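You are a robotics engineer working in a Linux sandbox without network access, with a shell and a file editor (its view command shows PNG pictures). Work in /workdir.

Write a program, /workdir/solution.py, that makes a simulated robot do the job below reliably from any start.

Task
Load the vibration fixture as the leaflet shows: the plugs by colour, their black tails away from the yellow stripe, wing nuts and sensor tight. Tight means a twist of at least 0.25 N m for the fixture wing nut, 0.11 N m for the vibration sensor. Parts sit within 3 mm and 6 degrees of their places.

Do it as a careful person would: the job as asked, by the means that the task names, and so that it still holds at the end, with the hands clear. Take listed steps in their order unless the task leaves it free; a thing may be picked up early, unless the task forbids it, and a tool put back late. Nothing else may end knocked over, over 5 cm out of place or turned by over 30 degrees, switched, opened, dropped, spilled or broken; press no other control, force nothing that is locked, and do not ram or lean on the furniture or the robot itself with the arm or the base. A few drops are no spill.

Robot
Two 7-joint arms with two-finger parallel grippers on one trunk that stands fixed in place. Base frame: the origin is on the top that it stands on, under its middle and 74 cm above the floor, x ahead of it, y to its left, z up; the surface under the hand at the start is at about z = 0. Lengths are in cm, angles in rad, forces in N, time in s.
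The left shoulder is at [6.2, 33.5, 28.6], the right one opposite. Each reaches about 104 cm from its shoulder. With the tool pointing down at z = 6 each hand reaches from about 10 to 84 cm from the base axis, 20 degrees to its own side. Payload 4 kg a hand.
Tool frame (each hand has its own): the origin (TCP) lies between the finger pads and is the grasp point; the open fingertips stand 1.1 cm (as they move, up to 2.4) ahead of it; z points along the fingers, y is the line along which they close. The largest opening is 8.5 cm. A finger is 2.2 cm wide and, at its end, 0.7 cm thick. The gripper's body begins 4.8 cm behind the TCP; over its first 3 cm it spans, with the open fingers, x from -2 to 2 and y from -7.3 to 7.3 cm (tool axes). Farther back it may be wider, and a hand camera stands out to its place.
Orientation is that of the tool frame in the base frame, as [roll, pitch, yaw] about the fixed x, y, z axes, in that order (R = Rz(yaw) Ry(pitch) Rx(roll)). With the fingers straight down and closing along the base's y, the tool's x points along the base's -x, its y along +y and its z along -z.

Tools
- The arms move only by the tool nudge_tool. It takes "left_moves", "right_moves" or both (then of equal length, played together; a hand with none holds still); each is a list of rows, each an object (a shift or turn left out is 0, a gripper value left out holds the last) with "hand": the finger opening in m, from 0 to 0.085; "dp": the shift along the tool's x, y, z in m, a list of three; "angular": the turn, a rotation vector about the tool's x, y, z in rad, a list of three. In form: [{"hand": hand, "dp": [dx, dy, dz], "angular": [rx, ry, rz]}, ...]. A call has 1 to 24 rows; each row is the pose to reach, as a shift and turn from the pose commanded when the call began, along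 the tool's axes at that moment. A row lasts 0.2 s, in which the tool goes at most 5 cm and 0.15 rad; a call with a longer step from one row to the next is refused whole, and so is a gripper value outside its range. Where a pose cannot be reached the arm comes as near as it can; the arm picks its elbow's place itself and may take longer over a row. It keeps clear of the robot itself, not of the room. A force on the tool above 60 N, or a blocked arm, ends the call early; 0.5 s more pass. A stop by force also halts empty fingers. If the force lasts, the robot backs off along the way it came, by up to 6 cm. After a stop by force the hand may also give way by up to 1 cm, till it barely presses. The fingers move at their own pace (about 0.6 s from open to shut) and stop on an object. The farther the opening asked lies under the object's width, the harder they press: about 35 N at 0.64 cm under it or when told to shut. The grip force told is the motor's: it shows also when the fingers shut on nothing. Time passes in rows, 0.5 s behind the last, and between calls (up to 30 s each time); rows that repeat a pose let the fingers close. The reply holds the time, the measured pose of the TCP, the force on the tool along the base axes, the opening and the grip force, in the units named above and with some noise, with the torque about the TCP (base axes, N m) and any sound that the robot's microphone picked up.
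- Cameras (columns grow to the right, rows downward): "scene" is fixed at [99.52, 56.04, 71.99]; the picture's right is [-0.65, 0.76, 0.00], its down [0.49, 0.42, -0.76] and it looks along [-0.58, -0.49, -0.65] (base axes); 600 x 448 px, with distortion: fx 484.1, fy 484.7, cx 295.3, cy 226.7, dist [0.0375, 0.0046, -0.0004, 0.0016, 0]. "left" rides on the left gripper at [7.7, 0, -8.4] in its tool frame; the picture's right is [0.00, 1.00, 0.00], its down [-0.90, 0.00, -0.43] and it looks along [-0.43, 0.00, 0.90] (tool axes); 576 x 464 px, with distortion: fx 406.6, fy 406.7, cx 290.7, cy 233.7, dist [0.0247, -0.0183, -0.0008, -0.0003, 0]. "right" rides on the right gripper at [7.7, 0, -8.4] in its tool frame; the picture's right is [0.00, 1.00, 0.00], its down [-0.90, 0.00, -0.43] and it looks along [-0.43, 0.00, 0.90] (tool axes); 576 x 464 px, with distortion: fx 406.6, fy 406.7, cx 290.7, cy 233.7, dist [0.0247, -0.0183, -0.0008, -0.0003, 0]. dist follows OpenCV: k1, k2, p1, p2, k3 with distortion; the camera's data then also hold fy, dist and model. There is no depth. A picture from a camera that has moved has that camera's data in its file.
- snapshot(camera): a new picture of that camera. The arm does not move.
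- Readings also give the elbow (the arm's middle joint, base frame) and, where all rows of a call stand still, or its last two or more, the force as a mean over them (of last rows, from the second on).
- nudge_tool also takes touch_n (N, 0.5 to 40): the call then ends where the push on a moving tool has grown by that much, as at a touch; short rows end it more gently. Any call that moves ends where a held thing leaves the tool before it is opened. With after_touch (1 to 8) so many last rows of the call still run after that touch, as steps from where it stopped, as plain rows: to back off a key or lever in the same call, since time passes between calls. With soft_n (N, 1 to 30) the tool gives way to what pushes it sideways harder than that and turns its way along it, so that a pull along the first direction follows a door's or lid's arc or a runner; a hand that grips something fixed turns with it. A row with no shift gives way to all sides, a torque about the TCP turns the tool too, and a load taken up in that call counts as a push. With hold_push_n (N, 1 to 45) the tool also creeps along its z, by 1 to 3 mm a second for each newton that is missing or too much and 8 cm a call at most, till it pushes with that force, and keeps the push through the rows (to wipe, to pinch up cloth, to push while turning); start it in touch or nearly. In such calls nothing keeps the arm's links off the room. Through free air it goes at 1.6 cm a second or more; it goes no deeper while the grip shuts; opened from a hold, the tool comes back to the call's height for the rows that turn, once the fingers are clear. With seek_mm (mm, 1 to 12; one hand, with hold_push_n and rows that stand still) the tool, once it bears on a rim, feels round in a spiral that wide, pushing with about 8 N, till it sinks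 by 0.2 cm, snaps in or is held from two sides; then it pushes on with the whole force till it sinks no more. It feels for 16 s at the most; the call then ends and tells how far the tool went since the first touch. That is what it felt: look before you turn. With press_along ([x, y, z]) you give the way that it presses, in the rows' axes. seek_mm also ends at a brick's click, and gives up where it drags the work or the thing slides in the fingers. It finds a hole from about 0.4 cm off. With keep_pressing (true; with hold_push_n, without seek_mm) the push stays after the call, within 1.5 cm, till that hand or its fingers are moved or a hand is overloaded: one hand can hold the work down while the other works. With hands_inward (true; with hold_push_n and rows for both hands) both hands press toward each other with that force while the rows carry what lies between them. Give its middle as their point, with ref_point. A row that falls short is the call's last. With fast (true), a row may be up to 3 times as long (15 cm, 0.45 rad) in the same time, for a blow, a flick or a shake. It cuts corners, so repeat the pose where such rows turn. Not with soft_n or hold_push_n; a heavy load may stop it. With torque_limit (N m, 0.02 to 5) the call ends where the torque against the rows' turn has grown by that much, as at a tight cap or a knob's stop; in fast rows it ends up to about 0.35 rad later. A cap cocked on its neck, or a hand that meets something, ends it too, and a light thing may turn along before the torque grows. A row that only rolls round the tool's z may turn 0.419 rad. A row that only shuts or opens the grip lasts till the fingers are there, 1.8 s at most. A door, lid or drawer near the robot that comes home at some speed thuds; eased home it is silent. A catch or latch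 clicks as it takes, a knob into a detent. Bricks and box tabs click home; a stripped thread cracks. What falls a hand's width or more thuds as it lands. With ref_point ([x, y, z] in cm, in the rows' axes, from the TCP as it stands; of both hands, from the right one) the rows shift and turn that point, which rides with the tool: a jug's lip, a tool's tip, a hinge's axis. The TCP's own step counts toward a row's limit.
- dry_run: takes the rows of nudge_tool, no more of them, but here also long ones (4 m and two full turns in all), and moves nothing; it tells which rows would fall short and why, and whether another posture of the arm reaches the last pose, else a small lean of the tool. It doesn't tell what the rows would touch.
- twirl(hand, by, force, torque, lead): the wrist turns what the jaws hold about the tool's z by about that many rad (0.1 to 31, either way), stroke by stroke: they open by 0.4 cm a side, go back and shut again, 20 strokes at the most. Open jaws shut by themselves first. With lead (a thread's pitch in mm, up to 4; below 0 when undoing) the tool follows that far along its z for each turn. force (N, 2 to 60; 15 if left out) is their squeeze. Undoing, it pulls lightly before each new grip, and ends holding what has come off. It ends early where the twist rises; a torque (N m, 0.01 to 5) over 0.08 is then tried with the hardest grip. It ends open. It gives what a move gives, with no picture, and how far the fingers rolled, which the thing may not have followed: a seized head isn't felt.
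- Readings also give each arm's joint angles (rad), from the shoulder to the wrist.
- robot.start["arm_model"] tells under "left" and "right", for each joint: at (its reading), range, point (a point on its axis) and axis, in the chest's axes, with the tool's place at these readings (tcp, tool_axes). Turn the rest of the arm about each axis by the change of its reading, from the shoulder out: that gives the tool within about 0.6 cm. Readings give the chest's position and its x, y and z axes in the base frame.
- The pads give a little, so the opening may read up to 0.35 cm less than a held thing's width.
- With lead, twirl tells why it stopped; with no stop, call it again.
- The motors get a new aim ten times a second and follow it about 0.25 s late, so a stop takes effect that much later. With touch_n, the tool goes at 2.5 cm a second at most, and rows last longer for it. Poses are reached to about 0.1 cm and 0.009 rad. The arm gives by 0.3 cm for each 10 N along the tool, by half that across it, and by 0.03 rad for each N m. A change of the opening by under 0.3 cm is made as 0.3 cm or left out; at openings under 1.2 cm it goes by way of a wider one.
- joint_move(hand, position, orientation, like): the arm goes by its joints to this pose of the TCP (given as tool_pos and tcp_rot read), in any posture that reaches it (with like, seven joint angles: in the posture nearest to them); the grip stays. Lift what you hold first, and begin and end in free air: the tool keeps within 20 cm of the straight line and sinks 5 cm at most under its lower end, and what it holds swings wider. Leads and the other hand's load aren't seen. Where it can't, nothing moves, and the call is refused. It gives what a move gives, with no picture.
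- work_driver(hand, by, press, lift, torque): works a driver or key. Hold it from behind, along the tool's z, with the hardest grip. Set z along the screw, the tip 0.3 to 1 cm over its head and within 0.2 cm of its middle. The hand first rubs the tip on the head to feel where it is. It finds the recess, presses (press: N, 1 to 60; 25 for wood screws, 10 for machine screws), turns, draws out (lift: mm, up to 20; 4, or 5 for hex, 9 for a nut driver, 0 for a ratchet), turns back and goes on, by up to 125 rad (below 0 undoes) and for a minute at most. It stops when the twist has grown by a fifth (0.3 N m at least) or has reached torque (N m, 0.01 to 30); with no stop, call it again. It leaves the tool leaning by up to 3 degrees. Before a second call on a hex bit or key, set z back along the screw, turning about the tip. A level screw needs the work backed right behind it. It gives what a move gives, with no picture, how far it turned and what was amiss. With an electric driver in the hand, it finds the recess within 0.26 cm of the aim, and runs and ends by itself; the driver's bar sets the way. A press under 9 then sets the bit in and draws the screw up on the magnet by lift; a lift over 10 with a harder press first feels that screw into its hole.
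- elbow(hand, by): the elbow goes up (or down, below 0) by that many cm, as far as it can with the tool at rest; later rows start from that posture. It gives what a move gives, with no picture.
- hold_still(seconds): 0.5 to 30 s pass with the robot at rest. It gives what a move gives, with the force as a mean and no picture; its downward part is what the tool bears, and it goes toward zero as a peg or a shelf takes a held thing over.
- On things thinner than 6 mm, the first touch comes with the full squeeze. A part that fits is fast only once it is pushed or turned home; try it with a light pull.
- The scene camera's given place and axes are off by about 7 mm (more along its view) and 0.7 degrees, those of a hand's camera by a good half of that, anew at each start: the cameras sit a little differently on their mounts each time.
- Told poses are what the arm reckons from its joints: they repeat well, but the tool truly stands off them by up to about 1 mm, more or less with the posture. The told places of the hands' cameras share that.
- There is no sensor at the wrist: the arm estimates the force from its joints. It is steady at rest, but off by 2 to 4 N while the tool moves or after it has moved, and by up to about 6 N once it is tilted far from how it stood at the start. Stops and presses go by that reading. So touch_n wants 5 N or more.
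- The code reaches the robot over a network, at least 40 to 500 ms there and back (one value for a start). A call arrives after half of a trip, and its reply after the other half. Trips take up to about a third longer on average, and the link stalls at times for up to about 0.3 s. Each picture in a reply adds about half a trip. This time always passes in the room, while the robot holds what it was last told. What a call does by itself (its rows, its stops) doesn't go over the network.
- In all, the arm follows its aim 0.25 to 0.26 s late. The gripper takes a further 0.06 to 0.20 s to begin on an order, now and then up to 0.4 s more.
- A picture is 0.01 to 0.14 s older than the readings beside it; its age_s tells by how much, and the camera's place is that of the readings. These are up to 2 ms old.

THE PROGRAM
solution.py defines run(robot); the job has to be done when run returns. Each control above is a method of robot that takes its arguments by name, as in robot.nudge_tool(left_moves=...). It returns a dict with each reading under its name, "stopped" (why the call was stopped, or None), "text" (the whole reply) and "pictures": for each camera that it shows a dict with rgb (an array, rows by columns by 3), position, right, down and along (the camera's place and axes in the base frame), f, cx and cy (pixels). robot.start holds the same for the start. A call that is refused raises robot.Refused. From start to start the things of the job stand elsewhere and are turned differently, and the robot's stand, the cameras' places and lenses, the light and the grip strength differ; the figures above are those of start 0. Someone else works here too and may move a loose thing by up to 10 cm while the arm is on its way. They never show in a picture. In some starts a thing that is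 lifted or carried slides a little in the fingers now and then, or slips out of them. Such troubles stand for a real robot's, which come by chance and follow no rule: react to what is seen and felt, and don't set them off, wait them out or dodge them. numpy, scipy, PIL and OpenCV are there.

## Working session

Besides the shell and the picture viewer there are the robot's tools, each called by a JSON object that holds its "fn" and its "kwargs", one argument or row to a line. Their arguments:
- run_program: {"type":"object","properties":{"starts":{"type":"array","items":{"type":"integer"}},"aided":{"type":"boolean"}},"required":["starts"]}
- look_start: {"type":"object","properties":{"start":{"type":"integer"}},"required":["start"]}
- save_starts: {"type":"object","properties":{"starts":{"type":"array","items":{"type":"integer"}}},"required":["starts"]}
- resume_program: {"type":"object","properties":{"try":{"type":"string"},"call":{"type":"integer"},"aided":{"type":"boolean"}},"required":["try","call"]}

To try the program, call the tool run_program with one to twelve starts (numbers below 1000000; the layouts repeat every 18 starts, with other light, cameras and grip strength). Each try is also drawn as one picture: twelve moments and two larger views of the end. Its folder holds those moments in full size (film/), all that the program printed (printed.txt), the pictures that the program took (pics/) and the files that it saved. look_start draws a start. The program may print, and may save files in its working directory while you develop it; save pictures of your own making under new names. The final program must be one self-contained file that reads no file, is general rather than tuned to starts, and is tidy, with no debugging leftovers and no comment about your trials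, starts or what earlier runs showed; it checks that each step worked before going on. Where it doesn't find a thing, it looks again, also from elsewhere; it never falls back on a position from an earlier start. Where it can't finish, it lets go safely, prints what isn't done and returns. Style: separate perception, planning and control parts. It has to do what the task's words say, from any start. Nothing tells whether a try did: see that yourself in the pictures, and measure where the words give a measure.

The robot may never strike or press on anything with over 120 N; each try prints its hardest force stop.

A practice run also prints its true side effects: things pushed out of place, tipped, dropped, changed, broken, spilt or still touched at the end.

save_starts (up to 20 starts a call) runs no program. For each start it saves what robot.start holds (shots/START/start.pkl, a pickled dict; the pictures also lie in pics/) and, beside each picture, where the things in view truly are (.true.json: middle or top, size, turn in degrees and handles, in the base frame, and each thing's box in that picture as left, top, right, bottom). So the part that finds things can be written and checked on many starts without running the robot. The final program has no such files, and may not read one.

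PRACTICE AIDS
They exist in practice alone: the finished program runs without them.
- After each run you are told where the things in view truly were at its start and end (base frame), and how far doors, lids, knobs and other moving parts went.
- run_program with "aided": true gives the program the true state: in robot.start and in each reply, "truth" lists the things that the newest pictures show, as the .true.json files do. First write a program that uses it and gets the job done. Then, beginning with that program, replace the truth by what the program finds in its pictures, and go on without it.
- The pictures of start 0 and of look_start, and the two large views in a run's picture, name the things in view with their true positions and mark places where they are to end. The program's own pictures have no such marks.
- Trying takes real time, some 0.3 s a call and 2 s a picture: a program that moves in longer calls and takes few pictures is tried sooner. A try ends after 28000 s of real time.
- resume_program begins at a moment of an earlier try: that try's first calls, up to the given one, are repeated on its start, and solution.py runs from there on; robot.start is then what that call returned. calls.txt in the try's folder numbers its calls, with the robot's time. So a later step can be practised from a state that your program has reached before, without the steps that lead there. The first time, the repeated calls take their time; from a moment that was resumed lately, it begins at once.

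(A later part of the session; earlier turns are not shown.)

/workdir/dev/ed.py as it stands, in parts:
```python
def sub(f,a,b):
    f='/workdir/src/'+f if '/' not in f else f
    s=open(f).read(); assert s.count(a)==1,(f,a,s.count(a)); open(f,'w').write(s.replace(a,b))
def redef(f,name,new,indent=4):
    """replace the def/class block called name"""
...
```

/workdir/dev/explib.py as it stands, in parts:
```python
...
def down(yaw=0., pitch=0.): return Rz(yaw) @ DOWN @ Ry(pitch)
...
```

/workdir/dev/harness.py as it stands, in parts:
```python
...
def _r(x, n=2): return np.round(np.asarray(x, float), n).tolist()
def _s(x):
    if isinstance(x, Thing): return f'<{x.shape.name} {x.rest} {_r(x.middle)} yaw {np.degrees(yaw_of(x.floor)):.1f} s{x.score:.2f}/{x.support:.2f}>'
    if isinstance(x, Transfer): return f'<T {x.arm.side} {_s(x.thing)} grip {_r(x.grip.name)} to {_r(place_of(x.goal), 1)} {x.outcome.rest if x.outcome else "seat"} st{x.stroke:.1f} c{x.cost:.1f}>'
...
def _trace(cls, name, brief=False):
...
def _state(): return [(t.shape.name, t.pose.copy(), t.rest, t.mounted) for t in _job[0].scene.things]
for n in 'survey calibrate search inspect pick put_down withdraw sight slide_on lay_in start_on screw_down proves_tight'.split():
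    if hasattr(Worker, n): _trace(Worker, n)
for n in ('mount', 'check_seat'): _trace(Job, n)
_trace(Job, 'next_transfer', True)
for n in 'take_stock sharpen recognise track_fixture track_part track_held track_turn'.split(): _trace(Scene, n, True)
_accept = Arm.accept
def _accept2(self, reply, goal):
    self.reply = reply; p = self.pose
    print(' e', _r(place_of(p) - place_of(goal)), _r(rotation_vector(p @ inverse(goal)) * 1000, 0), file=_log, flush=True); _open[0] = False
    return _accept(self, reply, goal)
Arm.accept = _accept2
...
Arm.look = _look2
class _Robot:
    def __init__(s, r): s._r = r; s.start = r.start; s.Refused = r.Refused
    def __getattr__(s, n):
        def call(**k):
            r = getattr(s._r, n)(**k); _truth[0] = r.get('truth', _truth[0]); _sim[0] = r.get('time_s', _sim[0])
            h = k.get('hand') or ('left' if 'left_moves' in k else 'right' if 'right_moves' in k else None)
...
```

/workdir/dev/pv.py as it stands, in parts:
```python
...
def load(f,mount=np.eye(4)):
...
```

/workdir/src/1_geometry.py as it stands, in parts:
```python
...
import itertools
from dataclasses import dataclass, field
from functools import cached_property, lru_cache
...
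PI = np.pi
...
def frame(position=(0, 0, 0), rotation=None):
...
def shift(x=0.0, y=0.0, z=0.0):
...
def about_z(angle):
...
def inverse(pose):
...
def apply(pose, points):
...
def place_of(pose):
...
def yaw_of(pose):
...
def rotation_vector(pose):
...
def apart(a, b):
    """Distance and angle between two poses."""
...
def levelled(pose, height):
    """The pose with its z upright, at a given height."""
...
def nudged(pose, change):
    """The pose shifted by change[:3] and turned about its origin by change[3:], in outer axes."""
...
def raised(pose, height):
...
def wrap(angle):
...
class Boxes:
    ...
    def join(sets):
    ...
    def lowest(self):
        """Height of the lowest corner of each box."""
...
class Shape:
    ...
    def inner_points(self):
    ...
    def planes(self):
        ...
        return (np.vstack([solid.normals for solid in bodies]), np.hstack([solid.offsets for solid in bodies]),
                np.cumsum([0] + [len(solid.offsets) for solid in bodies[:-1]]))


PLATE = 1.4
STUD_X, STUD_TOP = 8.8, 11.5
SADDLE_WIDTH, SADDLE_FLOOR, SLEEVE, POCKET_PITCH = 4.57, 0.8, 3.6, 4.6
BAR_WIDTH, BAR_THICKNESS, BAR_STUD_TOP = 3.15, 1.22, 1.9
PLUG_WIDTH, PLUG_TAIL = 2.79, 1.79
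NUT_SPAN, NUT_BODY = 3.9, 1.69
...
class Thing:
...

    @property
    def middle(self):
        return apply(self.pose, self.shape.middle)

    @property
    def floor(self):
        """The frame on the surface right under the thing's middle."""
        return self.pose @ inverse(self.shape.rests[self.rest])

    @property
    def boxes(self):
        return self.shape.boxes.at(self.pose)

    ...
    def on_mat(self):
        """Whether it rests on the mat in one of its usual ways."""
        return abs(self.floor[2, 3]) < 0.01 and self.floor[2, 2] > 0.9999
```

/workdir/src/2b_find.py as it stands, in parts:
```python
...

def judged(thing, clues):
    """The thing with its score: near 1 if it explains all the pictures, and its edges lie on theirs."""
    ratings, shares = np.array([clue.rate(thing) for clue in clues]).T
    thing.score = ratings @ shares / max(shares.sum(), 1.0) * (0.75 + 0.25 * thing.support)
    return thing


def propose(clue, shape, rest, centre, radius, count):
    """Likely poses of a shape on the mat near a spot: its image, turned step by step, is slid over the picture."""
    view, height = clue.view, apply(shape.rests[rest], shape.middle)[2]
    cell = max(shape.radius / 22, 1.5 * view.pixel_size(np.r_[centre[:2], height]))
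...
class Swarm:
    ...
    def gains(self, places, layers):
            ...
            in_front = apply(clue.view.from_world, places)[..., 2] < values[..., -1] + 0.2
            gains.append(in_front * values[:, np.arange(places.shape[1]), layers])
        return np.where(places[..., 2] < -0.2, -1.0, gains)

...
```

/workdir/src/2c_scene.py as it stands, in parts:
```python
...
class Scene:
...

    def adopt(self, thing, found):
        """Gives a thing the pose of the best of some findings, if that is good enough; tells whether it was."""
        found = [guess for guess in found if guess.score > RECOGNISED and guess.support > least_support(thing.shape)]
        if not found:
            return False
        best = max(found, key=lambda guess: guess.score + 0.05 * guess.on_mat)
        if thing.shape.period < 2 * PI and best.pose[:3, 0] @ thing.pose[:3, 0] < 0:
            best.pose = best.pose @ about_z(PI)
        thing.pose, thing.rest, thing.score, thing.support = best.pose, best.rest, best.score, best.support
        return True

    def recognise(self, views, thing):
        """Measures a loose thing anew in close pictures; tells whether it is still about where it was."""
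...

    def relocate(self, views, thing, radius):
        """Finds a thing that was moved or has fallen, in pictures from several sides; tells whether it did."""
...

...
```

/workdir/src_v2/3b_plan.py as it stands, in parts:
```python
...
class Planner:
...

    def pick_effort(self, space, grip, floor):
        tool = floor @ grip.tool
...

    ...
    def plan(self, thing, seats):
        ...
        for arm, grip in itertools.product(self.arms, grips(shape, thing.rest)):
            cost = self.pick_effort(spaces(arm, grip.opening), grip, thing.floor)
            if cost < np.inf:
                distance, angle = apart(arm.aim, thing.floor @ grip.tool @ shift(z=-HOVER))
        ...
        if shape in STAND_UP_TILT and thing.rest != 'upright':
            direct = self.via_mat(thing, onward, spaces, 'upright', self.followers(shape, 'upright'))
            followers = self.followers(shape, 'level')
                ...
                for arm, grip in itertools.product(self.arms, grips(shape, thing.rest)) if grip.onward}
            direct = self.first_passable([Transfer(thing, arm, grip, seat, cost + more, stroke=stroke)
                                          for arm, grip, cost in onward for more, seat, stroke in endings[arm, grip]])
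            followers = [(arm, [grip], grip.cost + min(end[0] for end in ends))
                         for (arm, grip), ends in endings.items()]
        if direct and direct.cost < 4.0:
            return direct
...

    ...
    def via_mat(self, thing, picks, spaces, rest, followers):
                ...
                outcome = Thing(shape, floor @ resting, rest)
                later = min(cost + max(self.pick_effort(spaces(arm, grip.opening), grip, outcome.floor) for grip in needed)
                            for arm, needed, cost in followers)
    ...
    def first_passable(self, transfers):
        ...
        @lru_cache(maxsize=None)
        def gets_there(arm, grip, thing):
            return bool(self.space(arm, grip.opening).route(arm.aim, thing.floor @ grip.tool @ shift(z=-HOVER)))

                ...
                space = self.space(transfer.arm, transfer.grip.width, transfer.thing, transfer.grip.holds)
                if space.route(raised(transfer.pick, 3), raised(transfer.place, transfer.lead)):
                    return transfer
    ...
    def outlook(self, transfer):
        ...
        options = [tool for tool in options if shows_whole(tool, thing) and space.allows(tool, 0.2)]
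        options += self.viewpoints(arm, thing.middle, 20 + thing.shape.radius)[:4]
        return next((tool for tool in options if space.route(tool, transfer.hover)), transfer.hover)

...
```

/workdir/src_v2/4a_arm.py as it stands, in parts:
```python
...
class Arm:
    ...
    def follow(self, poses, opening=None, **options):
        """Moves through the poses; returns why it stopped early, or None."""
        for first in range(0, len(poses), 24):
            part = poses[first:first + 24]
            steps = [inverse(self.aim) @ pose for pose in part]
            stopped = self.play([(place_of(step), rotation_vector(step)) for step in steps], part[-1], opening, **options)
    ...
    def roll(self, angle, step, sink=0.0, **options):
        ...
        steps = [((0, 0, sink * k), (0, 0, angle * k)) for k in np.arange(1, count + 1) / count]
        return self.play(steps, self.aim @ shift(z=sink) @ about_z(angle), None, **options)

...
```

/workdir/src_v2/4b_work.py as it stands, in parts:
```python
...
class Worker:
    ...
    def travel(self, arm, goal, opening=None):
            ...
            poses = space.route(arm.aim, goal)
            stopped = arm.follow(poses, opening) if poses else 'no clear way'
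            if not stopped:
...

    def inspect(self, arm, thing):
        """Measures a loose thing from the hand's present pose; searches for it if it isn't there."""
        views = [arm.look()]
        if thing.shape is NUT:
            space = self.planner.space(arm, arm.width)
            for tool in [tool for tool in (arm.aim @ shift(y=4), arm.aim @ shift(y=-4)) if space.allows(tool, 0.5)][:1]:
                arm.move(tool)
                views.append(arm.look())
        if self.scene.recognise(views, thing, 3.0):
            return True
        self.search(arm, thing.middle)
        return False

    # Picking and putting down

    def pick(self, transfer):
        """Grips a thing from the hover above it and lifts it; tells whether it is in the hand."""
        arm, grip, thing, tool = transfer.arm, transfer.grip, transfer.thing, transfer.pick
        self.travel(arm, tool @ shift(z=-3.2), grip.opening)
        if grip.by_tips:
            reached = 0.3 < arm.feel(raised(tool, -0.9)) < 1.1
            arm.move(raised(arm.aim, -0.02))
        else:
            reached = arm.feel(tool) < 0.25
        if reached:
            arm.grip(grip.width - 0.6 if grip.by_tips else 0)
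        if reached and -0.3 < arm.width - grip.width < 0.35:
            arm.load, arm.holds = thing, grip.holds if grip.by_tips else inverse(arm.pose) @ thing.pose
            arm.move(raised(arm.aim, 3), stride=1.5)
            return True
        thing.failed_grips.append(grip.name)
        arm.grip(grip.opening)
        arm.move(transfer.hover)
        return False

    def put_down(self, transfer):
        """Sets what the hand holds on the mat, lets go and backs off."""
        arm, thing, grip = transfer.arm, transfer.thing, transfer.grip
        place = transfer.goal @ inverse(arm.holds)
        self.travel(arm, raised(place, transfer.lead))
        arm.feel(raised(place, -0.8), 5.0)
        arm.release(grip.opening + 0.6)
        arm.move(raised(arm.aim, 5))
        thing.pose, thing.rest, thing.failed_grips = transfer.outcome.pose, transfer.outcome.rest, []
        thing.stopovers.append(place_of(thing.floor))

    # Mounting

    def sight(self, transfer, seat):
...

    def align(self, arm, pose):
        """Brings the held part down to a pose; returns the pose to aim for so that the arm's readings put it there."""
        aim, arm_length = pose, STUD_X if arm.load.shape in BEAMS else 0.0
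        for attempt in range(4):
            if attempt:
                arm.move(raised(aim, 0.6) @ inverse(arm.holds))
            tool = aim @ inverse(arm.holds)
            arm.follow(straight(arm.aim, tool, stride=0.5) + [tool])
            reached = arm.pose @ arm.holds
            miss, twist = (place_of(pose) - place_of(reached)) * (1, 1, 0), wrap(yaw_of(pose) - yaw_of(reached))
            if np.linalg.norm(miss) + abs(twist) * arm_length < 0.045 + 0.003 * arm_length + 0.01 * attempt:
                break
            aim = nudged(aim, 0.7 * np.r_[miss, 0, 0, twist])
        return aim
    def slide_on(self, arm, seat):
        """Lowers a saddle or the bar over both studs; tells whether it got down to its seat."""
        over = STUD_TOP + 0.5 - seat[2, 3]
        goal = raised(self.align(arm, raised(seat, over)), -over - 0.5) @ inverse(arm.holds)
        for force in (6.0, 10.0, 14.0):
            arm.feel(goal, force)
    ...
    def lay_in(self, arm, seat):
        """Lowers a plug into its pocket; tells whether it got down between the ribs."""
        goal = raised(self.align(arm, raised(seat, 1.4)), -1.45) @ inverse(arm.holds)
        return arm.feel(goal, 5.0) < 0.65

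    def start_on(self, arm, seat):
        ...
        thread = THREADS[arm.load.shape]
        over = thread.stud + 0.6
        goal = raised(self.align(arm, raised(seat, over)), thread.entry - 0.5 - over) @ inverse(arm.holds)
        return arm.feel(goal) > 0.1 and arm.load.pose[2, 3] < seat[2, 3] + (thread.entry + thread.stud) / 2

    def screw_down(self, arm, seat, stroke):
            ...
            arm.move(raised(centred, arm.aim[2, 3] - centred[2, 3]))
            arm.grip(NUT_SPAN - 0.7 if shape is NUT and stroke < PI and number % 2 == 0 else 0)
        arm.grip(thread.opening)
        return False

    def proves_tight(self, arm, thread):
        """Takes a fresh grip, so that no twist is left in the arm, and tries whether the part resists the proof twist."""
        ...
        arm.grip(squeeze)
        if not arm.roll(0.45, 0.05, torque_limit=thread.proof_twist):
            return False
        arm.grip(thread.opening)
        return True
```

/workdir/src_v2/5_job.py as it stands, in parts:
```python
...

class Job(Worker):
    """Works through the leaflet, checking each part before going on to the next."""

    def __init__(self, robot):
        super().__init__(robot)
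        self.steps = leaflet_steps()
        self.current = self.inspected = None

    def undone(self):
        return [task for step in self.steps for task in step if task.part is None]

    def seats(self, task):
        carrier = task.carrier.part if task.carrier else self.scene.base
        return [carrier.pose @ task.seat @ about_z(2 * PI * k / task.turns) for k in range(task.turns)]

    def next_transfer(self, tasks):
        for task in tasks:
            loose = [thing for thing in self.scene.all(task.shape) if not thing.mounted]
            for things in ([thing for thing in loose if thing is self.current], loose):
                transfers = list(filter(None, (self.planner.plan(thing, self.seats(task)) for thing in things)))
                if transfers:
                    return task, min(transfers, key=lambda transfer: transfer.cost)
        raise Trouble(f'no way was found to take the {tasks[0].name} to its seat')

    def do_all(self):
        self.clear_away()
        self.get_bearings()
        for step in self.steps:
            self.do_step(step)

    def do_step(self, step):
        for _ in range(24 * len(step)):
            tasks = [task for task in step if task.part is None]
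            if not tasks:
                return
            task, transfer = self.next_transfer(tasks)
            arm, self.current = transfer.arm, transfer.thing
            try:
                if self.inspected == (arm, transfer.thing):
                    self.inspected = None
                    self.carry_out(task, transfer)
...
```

```bash
cd /workdir; cat > /tmp/p.py <<'E'
exec(open('/workdir/dev/ed.py').read())
G='1_geometry.py'; F='2b_find.py'; S='2c_scene.py'; P='3b_plan.py'; A='4a_arm.py'; W='4b_work.py'; J='5_job.py'
sub(G,'''                np.cumsum([0] + [len(solid.offsets) for solid in bodies[:-1]]))
''','''                np.cumsum([0] + [len(solid.offsets) for solid in bodies[:-1]]))

    def encloses(self, points, depth):
        """Which points lie at least that deep in one of the bodies."""
        normals, offsets, firsts = self.planes
        return (np.maximum.reduceat(points @ normals.T - offsets, firsts, axis=1) < -depth).any(1)
''')
redef(F,'judged','''
def judged(thing, clues):
    """The thing with its score: near 1 if it explains all pictures, has its edges on theirs, and has room to be."""
    ratings, shares = np.array([clue.rate(thing) for clue in clues]).T
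    points = apply(thing.pose, thing.shape.inner_points[0])
    buried = np.any([points[:, 2] < -0.2] + [other.shape.encloses(apply(inverse(other.pose), points), 0.15)
                                             for other in clues[0].known], axis=0)
    thing.score = ratings @ shares / max(shares.sum(), 1.0) * (0.75 + 0.25 * thing.support) - buried.mean()
    return thing
''',0)
sub(F,"gains.append(in_front * values[:, np.arange(places.shape[1]), layers])","gains.append(np.where(in_front, values[:, np.arange(places.shape[1]), layers], -0.15))")
redef(S,'adopt','''
    def adopt(self, thing, found):
        """Gives a thing the pose of the best of some findings, if that is good enough; tells whether it was."""
        found = [guess for guess in found if guess.score > RECOGNISED and guess.support > least_support(thing.shape)]
        if not found:
            return False
        best = max(found, key=lambda guess: guess.score + 0.05 * (guess.floor[2, 2] > 0.99999))
        if thing.shape in BEAMS and best.pose[:3, 0] @ thing.pose[:3, 0] < 0:
            best.pose = best.pose @ about_z(PI)
        thing.pose, thing.rest, thing.score, thing.support = best.pose, best.rest, best.score, best.support
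        return True
''')
redef(S,'relocate','''
    def relocate(self, views, thing, spot, seats):
        """Finds a missing thing near a spot in pictures from several sides; tells whether it did."""
        shape, clues = thing.shape, [Clues(view, self.things) for view in views]
        found = find_on_mat(clues, shape, spot, 16.0, shape.rests, count=2) + find_anyhow(clues, shape, spot, 16.0)
        found += [judged(refine(views, nearest_rest(shape, seat), self.things, 0.25), clues) for seat in seats]
        if self.adopt(thing, found):
            self.things.append(thing)
        return thing in self.things
''')

sub(P,'''    @property
    def lead(self):''','''    @property
    def in_place(self):
        """Whether the part is already on its stud, and only has to be screwed down."""
        return self.stroke > 0 and apart(self.thing.pose, self.goal)[0] < 0.01

    @property
    def lift(self):
        """How far the part is lifted straight up; one that has fallen has to clear the fixture."""
        return 3.0 if self.thing.on_mat else max(3.0, STUD_TOP + 0.7 - self.thing.boxes.lowest().min())

    @property
    def lead(self):''')
redef(P,'pick_effort','''
    def pick_effort(self, space, grip, thing):
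        tool = thing.floor @ grip.tool
        if grip.by_tips and thing.floor[2, 2] < 0.99:
            return np.inf
        return self.effort(space, [tool, tool @ shift(z=-3), tool @ shift(z=-HOVER), raised(tool, 5)],
                           0.2 if thing.on_mat else 0.0)
''')
sub(P,"grip, thing.floor)\n            if cost","grip, thing)\n            if cost")
sub(P,"grip, outcome.floor) for grip in needed","grip, outcome) for grip in needed")
sub(P,'''            direct = self.via_mat(thing, onward, spaces, 'upright', self.followers(shape, 'upright'))''',
'''            direct = self.via_mat(thing, onward * thing.on_mat, spaces, 'upright', self.followers(shape, 'upright'))''')
sub(P,'''            direct = self.first_passable([Transfer(thing, arm, grip, seat, cost + more, stroke=stroke)
                                          for arm, grip, cost in onward for more, seat, stroke in endings[arm, grip]])
''','''            transfers = [Transfer(thing, arm, grip, seat, cost + more, stroke=stroke)
                         for arm, grip, cost in onward for more, seat, stroke in endings[arm, grip]]
            direct = self.first_passable([transfer for transfer in transfers if thing.on_mat or transfer.in_place])
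''')
sub(P,"if direct and direct.cost < 4.0:","if direct and (direct.cost < 4.0 or direct.in_place):")
sub(P,"if space.route(raised(transfer.pick, 3), raised(transfer.place, transfer.lead)):",
"""start, goal = raised(transfer.pick, transfer.lift), raised(transfer.place, transfer.lead)
                if transfer.in_place or space.route(start, goal):""")
sub(P,'''        return next((tool for tool in options if space.route(tool, transfer.hover)), transfer.hover)''',
'''        return next((tool for tool in options if space.route(tool, transfer.hover) and space.route(arm.aim, tool)),
                    transfer.hover)''')
redef(P,'viewpoints','''
    def viewpoints(self, arm, target, distance, turned=0.0, slanted=0.0):
        """Tool poses from which the arm's camera sees a point; first the easy ones that are turned and slanted as asked."""
        space = self.space(arm, 8.5)
        inward = np.arctan2(*(arm.reach.shoulder - target)[1::-1])
        options = [(looking_at(target, distance + 8 * slant, inward + turned + yaw, slant),
                    abs(slant - slanted) + (0.2 + slanted / 2) * abs(yaw))
                   for slant in (0.0, 0.2, 0.35, 0.5) for yaw in (0, 0.8, -0.8, 1.6, -1.6, 2.4, -2.4)]
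        options = [(tool, cost + arm.reach.strain(tool)) for tool, cost in options if space.allows(tool, 2.0)]
        return [tool for tool, _ in sorted(options, key=lambda option: option[1])]
''')
sub(G,"return abs(self.floor[2, 3]) < 0.01 and self.floor[2, 2] > 0.9999","return bool(abs(self.floor[2, 3]) < 0.01 and self.floor[2, 2] > 0.99999)")

redef(A,'accept','''
    def accept(self, reply, goal, trust=0.0):
        """Takes note of a move's reply; returns why the move ended short of its goal, or None.

        Rows count from the commanded pose, which isn't told: so the aim moves some way (trust) toward the reading.
        """
        self.reply, stopped = reply, reply['stopped']
        distance, angle = apart(goal, self.pose)
        if not stopped and (distance > 0.5 or angle > 0.06):
            stopped = 'fell short'
        miss = np.r_[place_of(self.pose) - place_of(goal), rotation_vector(self.pose @ inverse(goal))]
        self.aim = self.pose if stopped else nudged(goal, trust * miss * (1, 1, 1, 0.6, 0.6, 0.6))
        if self.load is not None:
            self.load.pose = self.aim @ self.holds
            if 'left the tool' in (stopped or '') or self.width < 0.3:
                raise Slipped(f'the {self.load.shape.name} slipped out of the fingers')
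        return stopped
''')
redef(A,'play','''
    def play(self, steps, goal, opening=None, trust=0.0, **options):
        """One call of rows, each a shift and a rotation vector from the present aim."""
        rows = [{'dp': (np.array(way) / 100).tolist(), 'angular': [float(part) for part in spin]} for way, spin in steps]
        if opening is not None:
            rows[0]['hand'] = float(np.clip(opening, 0, 8.5)) / 100
        return self.accept(self.robot.nudge_tool(**{f'{self.side}_moves': rows}, **options), goal, trust)
''')
sub(A,'''        for first in range(0, len(poses), 24):
            part = poses[first:first + 24]
''','''        for part in np.array_split(poses, np.ceil(len(poses) / 24)):
''')
sub(A,"self.aim @ shift(z=sink) @ about_z(angle), None, **options)","self.aim @ shift(z=sink) @ about_z(angle), **options)")
sub(W,"stopped = arm.follow(poses, opening) if poses else 'no clear way'","stopped = arm.follow(poses, opening, trust=min(0.3 + 0.1 * len(poses), 0.8)) if poses else 'no clear way'")
redef(W,'view_of','''
    def view_of(self, arm, target, distance, turned=0.0, slanted=0.0):
        """A list with one picture of a spot, or an empty one if the arm can't get a look at it."""
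        for tool in self.planner.viewpoints(arm, np.r_[target[:2], 0], distance, turned, slanted)[:4]:
            if self.planner.space(arm, 8.5, arm.load, arm.holds).route(arm.aim, tool):
                with suppress(Trouble):
                    self.travel(arm, tool, None if arm.load else 8.5)
                    return [arm.look()]
        return []
''')
sub(G,"from dataclasses import","from contextlib import suppress\nfrom dataclasses import")
redef(W,'search','''
    def search(self, arm, thing, seats=()):
        """Looks for a thing that was moved or has fallen: from three sides, then all over the table."""
        self.scene.things.remove(thing)
        lookers = sorted(self.arms, key=lambda other: other is not arm)
        for looker, (spot, distance) in itertools.product(lookers, ((thing.middle, 32), (self.scene.base.middle, 40))):
            views = [view for turned, slanted in ((0, 0), (1.8, 0.5), (-1.8, 0.5))
                     for view in self.view_of(looker, spot, distance, turned, slanted)]
            if len(views) > 1 and self.scene.relocate(views, thing, spot, seats):
                return
        for round_number in range(3):
            if thing.shape in self.scene.missing():
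                self.survey(round_number)
''')
redef(W,'inspect','''
    def inspect(self, arm, thing):
        """Measures a loose thing from the hand's present pose; tells whether it is still about where it was."""
        views, expected = [arm.look()], thing.middle
        if thing.shape is NUT or not thing.on_mat:
            space = self.planner.space(arm, arm.width)
            for tool in [tool for tool in (arm.aim @ shift(y=4), arm.aim @ shift(y=-4)) if space.allows(tool, 0.5)][:1]:
                arm.move(tool)
                views.append(arm.look())
        if self.scene.recognise(views, thing):
            return True
        self.search(arm, thing)
        return thing in self.scene.things and np.linalg.norm(thing.middle - expected) < 0.5
''')
redef(W,'pick','''
    def pick(self, transfer):
        """Grips a thing from the hover above it and lifts it; tells whether it is in the hand."""
        arm, grip, thing, tool, lift = transfer.arm, transfer.grip, transfer.thing, transfer.pick, transfer.lift
        self.travel(arm, tool @ shift(z=-3.2), grip.opening)
        if grip.by_tips:
            reached = 0.3 < arm.feel(raised(tool, -0.9)) < 1.1
            arm.move(raised(arm.aim, -0.02))
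        else:
            reached = arm.feel(tool) < 0.25
        if reached:
            arm.grip(grip.width - 0.6 if grip.by_tips else 0)
        if reached and -0.3 < arm.width - grip.width < 0.35:
            beside = place_of(inverse(arm.pose) @ tool) * (not grip.by_tips)
            arm.holds = shift(beside[0], 0, beside[2]) @ grip.holds
            if thing.on_mat:
                arm.load = thing
                arm.move(raised(arm.aim, lift), stride=1.5)
                return True
            if transfer.in_place or self.work_free(arm, thing, lift):
                return True
        arm.release(grip.opening)
        arm.move(arm.aim @ shift(z=-HOVER))
        return False

    def work_free(self, arm, thing, lift):
        """Lifts a fallen part with care; tells whether it came free."""
        start, arm.load = arm.aim, thing
        if arm.feel(raised(start, lift), 20.0) < 0.5:
            return True
        arm.feel(start)
        return False
''')
sub(W,'''    # Mounting
''','''    def let_go(self, arm):
        """Sets down what the hand holds on whatever is right under it."""
        opening = arm.width + 1.3
        with suppress(Slipped):
            arm.feel(raised(arm.aim, -0.5 - arm.load.boxes.lowest().min()), 5.0)
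        arm.release(opening)
        arm.move(raised(arm.aim, 8))

    # Mounting
''')
redef(W,'align','''
    def align(self, arm, pose):
        """Brings the held part down to a pose, again and again till the arm's readings put it there."""
        tool, half_length = pose @ inverse(arm.holds), STUD_X if arm.load.shape in BEAMS else 0.0
        for attempt in range(4):
            if attempt:
                arm.move(raised(tool, 0.6))
            arm.follow(straight(arm.aim, tool, stride=0.6) + [tool], trust=0.7)
            reached = arm.pose @ arm.holds
            miss, twist = (place_of(pose) - place_of(reached))[:2], wrap(yaw_of(pose) - yaw_of(reached))
            if np.linalg.norm(miss) + abs(twist) * half_length < 0.06 + 0.004 * half_length + 0.015 * attempt:
                return
''')
sub(W,'''        over = STUD_TOP + 0.5 - seat[2, 3]
        goal = raised(self.align(arm, raised(seat, over)), -over - 0.5) @ inverse(arm.holds)
''','''        self.align(arm, raised(seat, STUD_TOP + 0.5 - seat[2, 3]))
        goal = raised(seat, -0.5) @ inverse(arm.holds)
''')
sub(W,'''        goal = raised(self.align(arm, raised(seat, 1.4)), -1.45) @ inverse(arm.holds)
        return arm.feel(goal, 5.0) < 0.65
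''','''        self.align(arm, raised(seat, 1.4))
        return arm.feel(raised(seat, -0.05) @ inverse(arm.holds), 5.0) < 0.65
''')
sub(W,'''        over = thread.stud + 0.6
        goal = raised(self.align(arm, raised(seat, over)), thread.entry - 0.5 - over) @ inverse(arm.holds)
        return arm.feel(goal) > 0.1 and''','''        self.align(arm, raised(seat, thread.stud + 0.6))
        touched = arm.feel(raised(seat, thread.entry - 0.5) @ inverse(arm.holds)) > 0.1
        return touched and''')
sub(W,'''            arm.grip(NUT_SPAN - 0.7 if shape is NUT and stroke < PI and number % 2 == 0 else 0)
        arm.grip(thread.opening)
        return False
''','''            arm.grip(NUT_SPAN - 0.7 if shape is NUT and stroke < PI and number % 2 == 0 else 0)
            if arm.width < 1.0:
                break
        return False
''')
sub(W,'''        if not arm.roll(0.45, 0.05, torque_limit=thread.proof_twist):
            return False
        arm.grip(thread.opening)
        return True
''','''        return 'torque' in (arm.roll(0.45, 0.05, torque_limit=thread.proof_twist) or '')
''')
sub(W,"            if transfer.in_place or self.work_free(arm, thing, lift):\n                return True\n",
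"""            if transfer.in_place:
                arm.load = thing
                arm.feel(raised(arm.aim, -0.6))
                return True
            if self.work_free(arm, thing, lift):
                return True
""")

s=open('/workdir/src/'+J).read()
s=s[:s.index('class Job(Worker)')]+'''class Job(Worker):
    """Works through the leaflet, checking each part before going on to the next."""

    def __init__(self, robot):
        super().__init__(robot)
        self.steps = leaflet_steps()
        self.current = self.inspected = None

    def undone(self):
        return [task for step in self.steps for task in step if task.part is None]

    def seats(self, task):
        carrier = task.carrier.part if task.carrier else self.scene.base
        return [carrier.pose @ task.seat @ about_z(2 * PI * k / task.turns) for k in range(task.turns)]

    def loose(self, task):
        return [thing for thing in self.scene.all(task.shape) if not thing.mounted]

    def do_all(self):
        self.clear_away()
        self.get_bearings()
        for step in self.steps:
            self.do_step(step)

    def do_step(self, step):
        for _ in range(30 * len(step)):
            for task in step:
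                self.count_if_seated(task)
            tasks = [task for task in step if task.part is None]
            if not tasks:
                return
            task, transfer = self.next_transfer(tasks)
            arm, self.current = transfer.arm, transfer.thing
            try:
                if self.inspected == (arm, transfer.thing):
                    self.inspected = None
                    self.carry_out(task, transfer)
                else:
                    self.travel(arm, self.planner.outlook(transfer), transfer.grip.opening)
                    self.inspected = (arm, transfer.thing) if self.inspect(arm, transfer.thing) else None
            except (Trouble, self.robot.Refused) as trouble:
                print(f'Trying again: {trouble}.')
                transfer.thing.failed_grips.append(transfer.grip.name)
        raise Trouble(f'the {tasks[0].name} could not be mounted')

    def count_if_seated(self, task):
        """Counts a task as done once a loose part has been seen to lie on its seat."""
        if task.part is None and task.shape not in THREADS:
            for thing, (number, seat) in itertools.product(self.loose(task), enumerate(self.seats(task))):
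                distance, angle = apart(seat, thing.pose)
                if distance < 0.22 and angle < 0.07:
                    thing.pose = levelled(thing.pose @ about_z(PI * number), seat[2, 3])
                    thing.mounted, task.part = True, thing

    def on_stud(self, task, thing):
        """The pose of a nut or sensor that was seen to sit on the task's stud, or None."""
        x, y, z = place_of(inverse(self.seats(task)[0]) @ thing.pose)
        if thing.shape in THREADS and np.hypot(x, y) < 0.3 and -0.5 < z < THREADS[thing.shape].stud:
            return thing.pose if thing.pose[2, 2] > 0.97 else None
        return None

    def next_transfer(self, tasks):
        """The next move: first for a part that sits on its stud, then for the one last handled, then for any."""
        ways = [(task, [thing], [thing.pose]) for task in tasks for thing in self.loose(task)
                if self.on_stud(task, thing) is not None]
        ways += [(task, [self.current], self.seats(task)) for task in tasks if self.current in self.loose(task)]
        ways += [(task, self.loose(task), self.seats(task)) for task in tasks]
        for task, things, seats in ways:
            transfers = list(filter(None, (self.planner.plan(thing, seats) for thing in things)))
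            if transfers:
                return task, min(transfers, key=lambda transfer: transfer.cost)
        raise Trouble(f'no way was found to take a {tasks[0].shape.name} to its seat')

    def carry_out(self, task, transfer):
        """Does one transfer; a part that won't go on is put back, and one that gets away is looked for."""
        arm, thing, in_place = transfer.arm, transfer.thing, transfer.in_place
        origin = Thing(thing.shape, thing.pose, thing.rest)
        try:
            if not self.pick(transfer):
                thing.failed_grips.append(transfer.grip.name)
            elif transfer.outcome:
                return self.put_down(transfer)
            elif self.mount(task, transfer, in_place):
                return None
        except Slipped as slip:
            print(f'Looking for it: {slip}.')
            arm.release(transfer.grip.opening + 0.6)
        except (Trouble, self.robot.Refused):
            if arm.load is not None and not self.put_back(transfer, origin):
                self.search(arm, thing, self.seats(task)[:1])
            raise
        return self.search(arm, thing, self.seats(task)[:1])

    def put_back(self, transfer, origin):
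        """Returns the held part to the mat where it lay, else lets it go; tells whether it got back."""
        with suppress(Trouble, Slipped, self.robot.Refused):
            if origin.on_mat:
                self.put_down(Transfer(transfer.thing, transfer.arm, transfer.grip, origin.pose, 0.0, origin))
                return True
        self.let_go(transfer.arm)
        return False

    def mount(self, task, transfer, in_place):
        """Mounts the held part and lets go; tells whether it is tight, or is seen where it was left."""
        arm, thing = transfer.arm, transfer.thing
        seat = self.seats(task)[0] if in_place else self.bring_on(task, transfer)
        tight = thing.shape in THREADS and self.screw_down(arm, seat, transfer.stroke)
        arm.release(transfer.grip.opening)
        arm.move(raised(arm.aim, 7))
        view, thing.pose = arm.look(), seat
        self.scene.track_fixture(view)
        if task.carrier:
            self.scene.track_part(view, task.carrier.part)
        thing.pose = min(self.seats(task), key=lambda pose: apart(pose, seat)[1])
        if tight:
            self.scene.track_turn(view, thing)
            thing.mounted, task.part = True, thing
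        elif thing.shape not in THREADS and self.scene.track_part(view, thing):
            self.count_if_seated(task)
        return thing.mounted

    def bring_on(self, task, transfer):
        """Puts the held part on its seat or stud, trying beside the measured place if need be; returns the seat."""
        arm, shape = transfer.arm, transfer.thing.shape
        number = np.argmin([apart(seat, transfer.goal)[1] for seat in self.seats(task)])
        skill = self.start_on if shape in THREADS else self.slide_on if shape in BEAMS else self.lay_in
        for offset in trial_offsets(shape):
            view = self.sight(transfer, lambda: self.seats(task)[number])
            if task.carrier:
                self.scene.track_part(view, task.carrier.part)
            seat = self.seats(task)[number]
            if skill(arm, seat @ offset):
                return seat
            arm.move(raised(seat, transfer.lead) @ inverse(arm.holds), stride=1.0)
        raise Trouble(f'the {task.name} did not go onto its seat')


def run(robot):
    job = Job(robot)
    try:
        job.do_all()
    except (Trouble, robot.Refused) as trouble:
        print(f'Stopped: {trouble}. Not done: {", ".join(task.name for task in job.undone())}.')
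    with suppress(Trouble, robot.Refused):
        job.park()
'''
s=s.replace('''        """The pose of a nut or sensor that was seen to sit on the task's stud, or None."""
        x, y, z = place_of(inverse(self.seats(task)[0]) @ thing.pose)
        if thing.shape in THREADS and np.hypot(x, y) < 0.3 and -0.5 < z < THREADS[thing.shape].stud:
            return thing.pose if thing.pose[2, 2] > 0.97 else None
        return None
''','''        """Whether a thing is a nut or sensor that was seen to sit upright on the task's stud."""
        x, y, z = place_of(inverse(self.seats(task)[0]) @ thing.pose)
        return (thing.shape in THREADS and np.hypot(x, y) < 0.3 and -0.5 < z < THREADS[thing.shape].stud - 0.2
                and thing.pose[2, 2] > 0.97)
''').replace('''        ways = [(task, [thing], [thing.pose]) for task in tasks for thing in self.loose(task)
                if self.on_stud(task, thing) is not None]
''','''        ways = []
        for task in tasks:
            for thing in filter(lambda thing: self.on_stud(task, thing), self.loose(task)):
                thing.pose = levelled(frame(place_of(self.seats(task)[0]), thing.pose[:3, :3]), thing.pose[2, 3])
                ways.append((task, [thing], [thing.pose]))
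''')
open('/workdir/src/'+J,'w').write(s)

H='/workdir/dev/harness.py'
sub(H,"for n in 'survey calibrate search inspect pick put_down withdraw","for n in 'survey calibrate search inspect pick put_down let_go work_free withdraw")
sub(H,"for n in ('mount', 'check_seat'): _trace(Job, n)","for n in ('mount', 'put_back'): _trace(Job, n)")
sub(H,"'take_stock sharpen recognise track_fixture","'take_stock sharpen recognise relocate track_fixture")
sub(H,'''def _accept2(self, reply, goal):''','''def _accept2(self, reply, goal, trust=0.0):''')
sub(H,"return _accept(self, reply, goal)","return _accept(self, reply, goal, trust)")
sub(H,"    if isinstance(x, Thing): return f'<{x.shape.name} {x.rest} {_r(x.middle)} yaw {np.degrees(yaw_of(x.floor)):.1f} s",
"    if isinstance(x, Thing): return f'<{x.shape.name} {x.rest} {_r(x.middle)} yaw {np.degrees(yaw_of(x.floor)):.1f} t{np.degrees(np.arccos(min(x.floor[2, 2], 1))):.0f} s")
sub(H,'''            r = getattr(s._r, n)(**k); _truth''','''            drop = _drop_now(n, k)
            r = getattr(s._r, n)(**k)
            if drop: r = dict(r, stopped='INJECTED: the held thing left the tool')
            _truth''')
sub(H,"class _Robot:",'''DROP = 0.0
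_rng = np.random.default_rng(); _fuse = [None, None, 0]
def _drop_now(n, k):
    """practice only: open the fingers at a random moment of a carry"""
    arm = next((a for a in _job[0].arms if a.load is not None), None) if _job[0] and hasattr(_job[0], 'arms') else None
    if arm is None: _fuse[0] = None; return False
    if _fuse[0] is None:
        _fuse[:] = [arm, _rng.integers(6, 26) if _rng.random() < DROP else 1e9, 0]
    rows = k.get(arm.side + '_moves')
    if not rows: return False
    weight = min(1.0, 10 / len(rows)); left = (_fuse[1] - _fuse[2]) / weight; _fuse[2] += len(rows) * weight
    if left >= len(rows): return False
    i = max(int(left), 0); rows[i]['hand'] = min(arm.width + 1.0, 8.5) / 100; del rows[i + 2:]; k.pop('touch_n', None); _fuse[1] = 1e9
    if len(rows) < i + 2: rows.append(dict(rows[-1]))
    return True
class _Robot:''')
E
python /tmp/p.py; ./build.sh dev; cat dev/plan2.py | head -40
```

```text
2198 lines
__name__='x'
exec(open('/workdir/dev/plan1.py').read())
for k in map(int,sys.argv[1:]):
    r=fake(k); j=Job(r); T=true_things(truth_of(k)); sc=j.scene; sc.things=T; t0=time.time()
    rng=np.random.default_rng(k)
    P=sc.ground.points; lf=sc.all(LEAFLET)[0]
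    m=(P[...,0]>3)&(P[...,0]<88)&(P[...,1]<40)&(P[...,1]>(-58 if abs(lf.middle[0])>55 and k in(11,14,15) else -38)); loc=apply(inverse(lf.pose),P)
    sc.ground.mat[:]=m&~((abs(loc[...,0])<24)&(loc[...,1]>0))
    for a in j.arms: a.aim=j.rest_pose(a)
    line=f'{k}:'
    for step in j.steps:
        j.current=None
        for n in range(12):
            tasks=[t for t in step if t.part is None]
            if not tasks: break
            try: task,tr=j.next_transfer(tasks)
            except Trouble as e: line+=f' FAIL({tasks[0].name})'; t=[t for t in sc.all(tasks[0].shape) if not t.mounted][0]; t.pose=j.seats(tasks[0])[0]; t.mounted=True; tasks[0].part=t; continue
            j.current=th=tr.thing
            for a in j.arms: a.aim=j.rest_pose(a)
            tr.arm.aim=raised(tr.place,8)
            line+=f" {task.name.split()[-1][:3]}{tr.arm.side[0].upper()}{'' if not tr.outcome else '>'+tr.outcome.rest[:2]}{'q'*(0<tr.stroke<3)}:{tr.cost:.0f}"
            if tr.outcome: th.pose,th.rest=tr.outcome.pose,tr.outcome.rest
            else: th.pose=j.seats(task)[0] if th.shape is SADDLE else tr.goal; th.mounted=True; task.part=th
    print(line,f'{time.time()-t0:.0f}s',flush=True)
```

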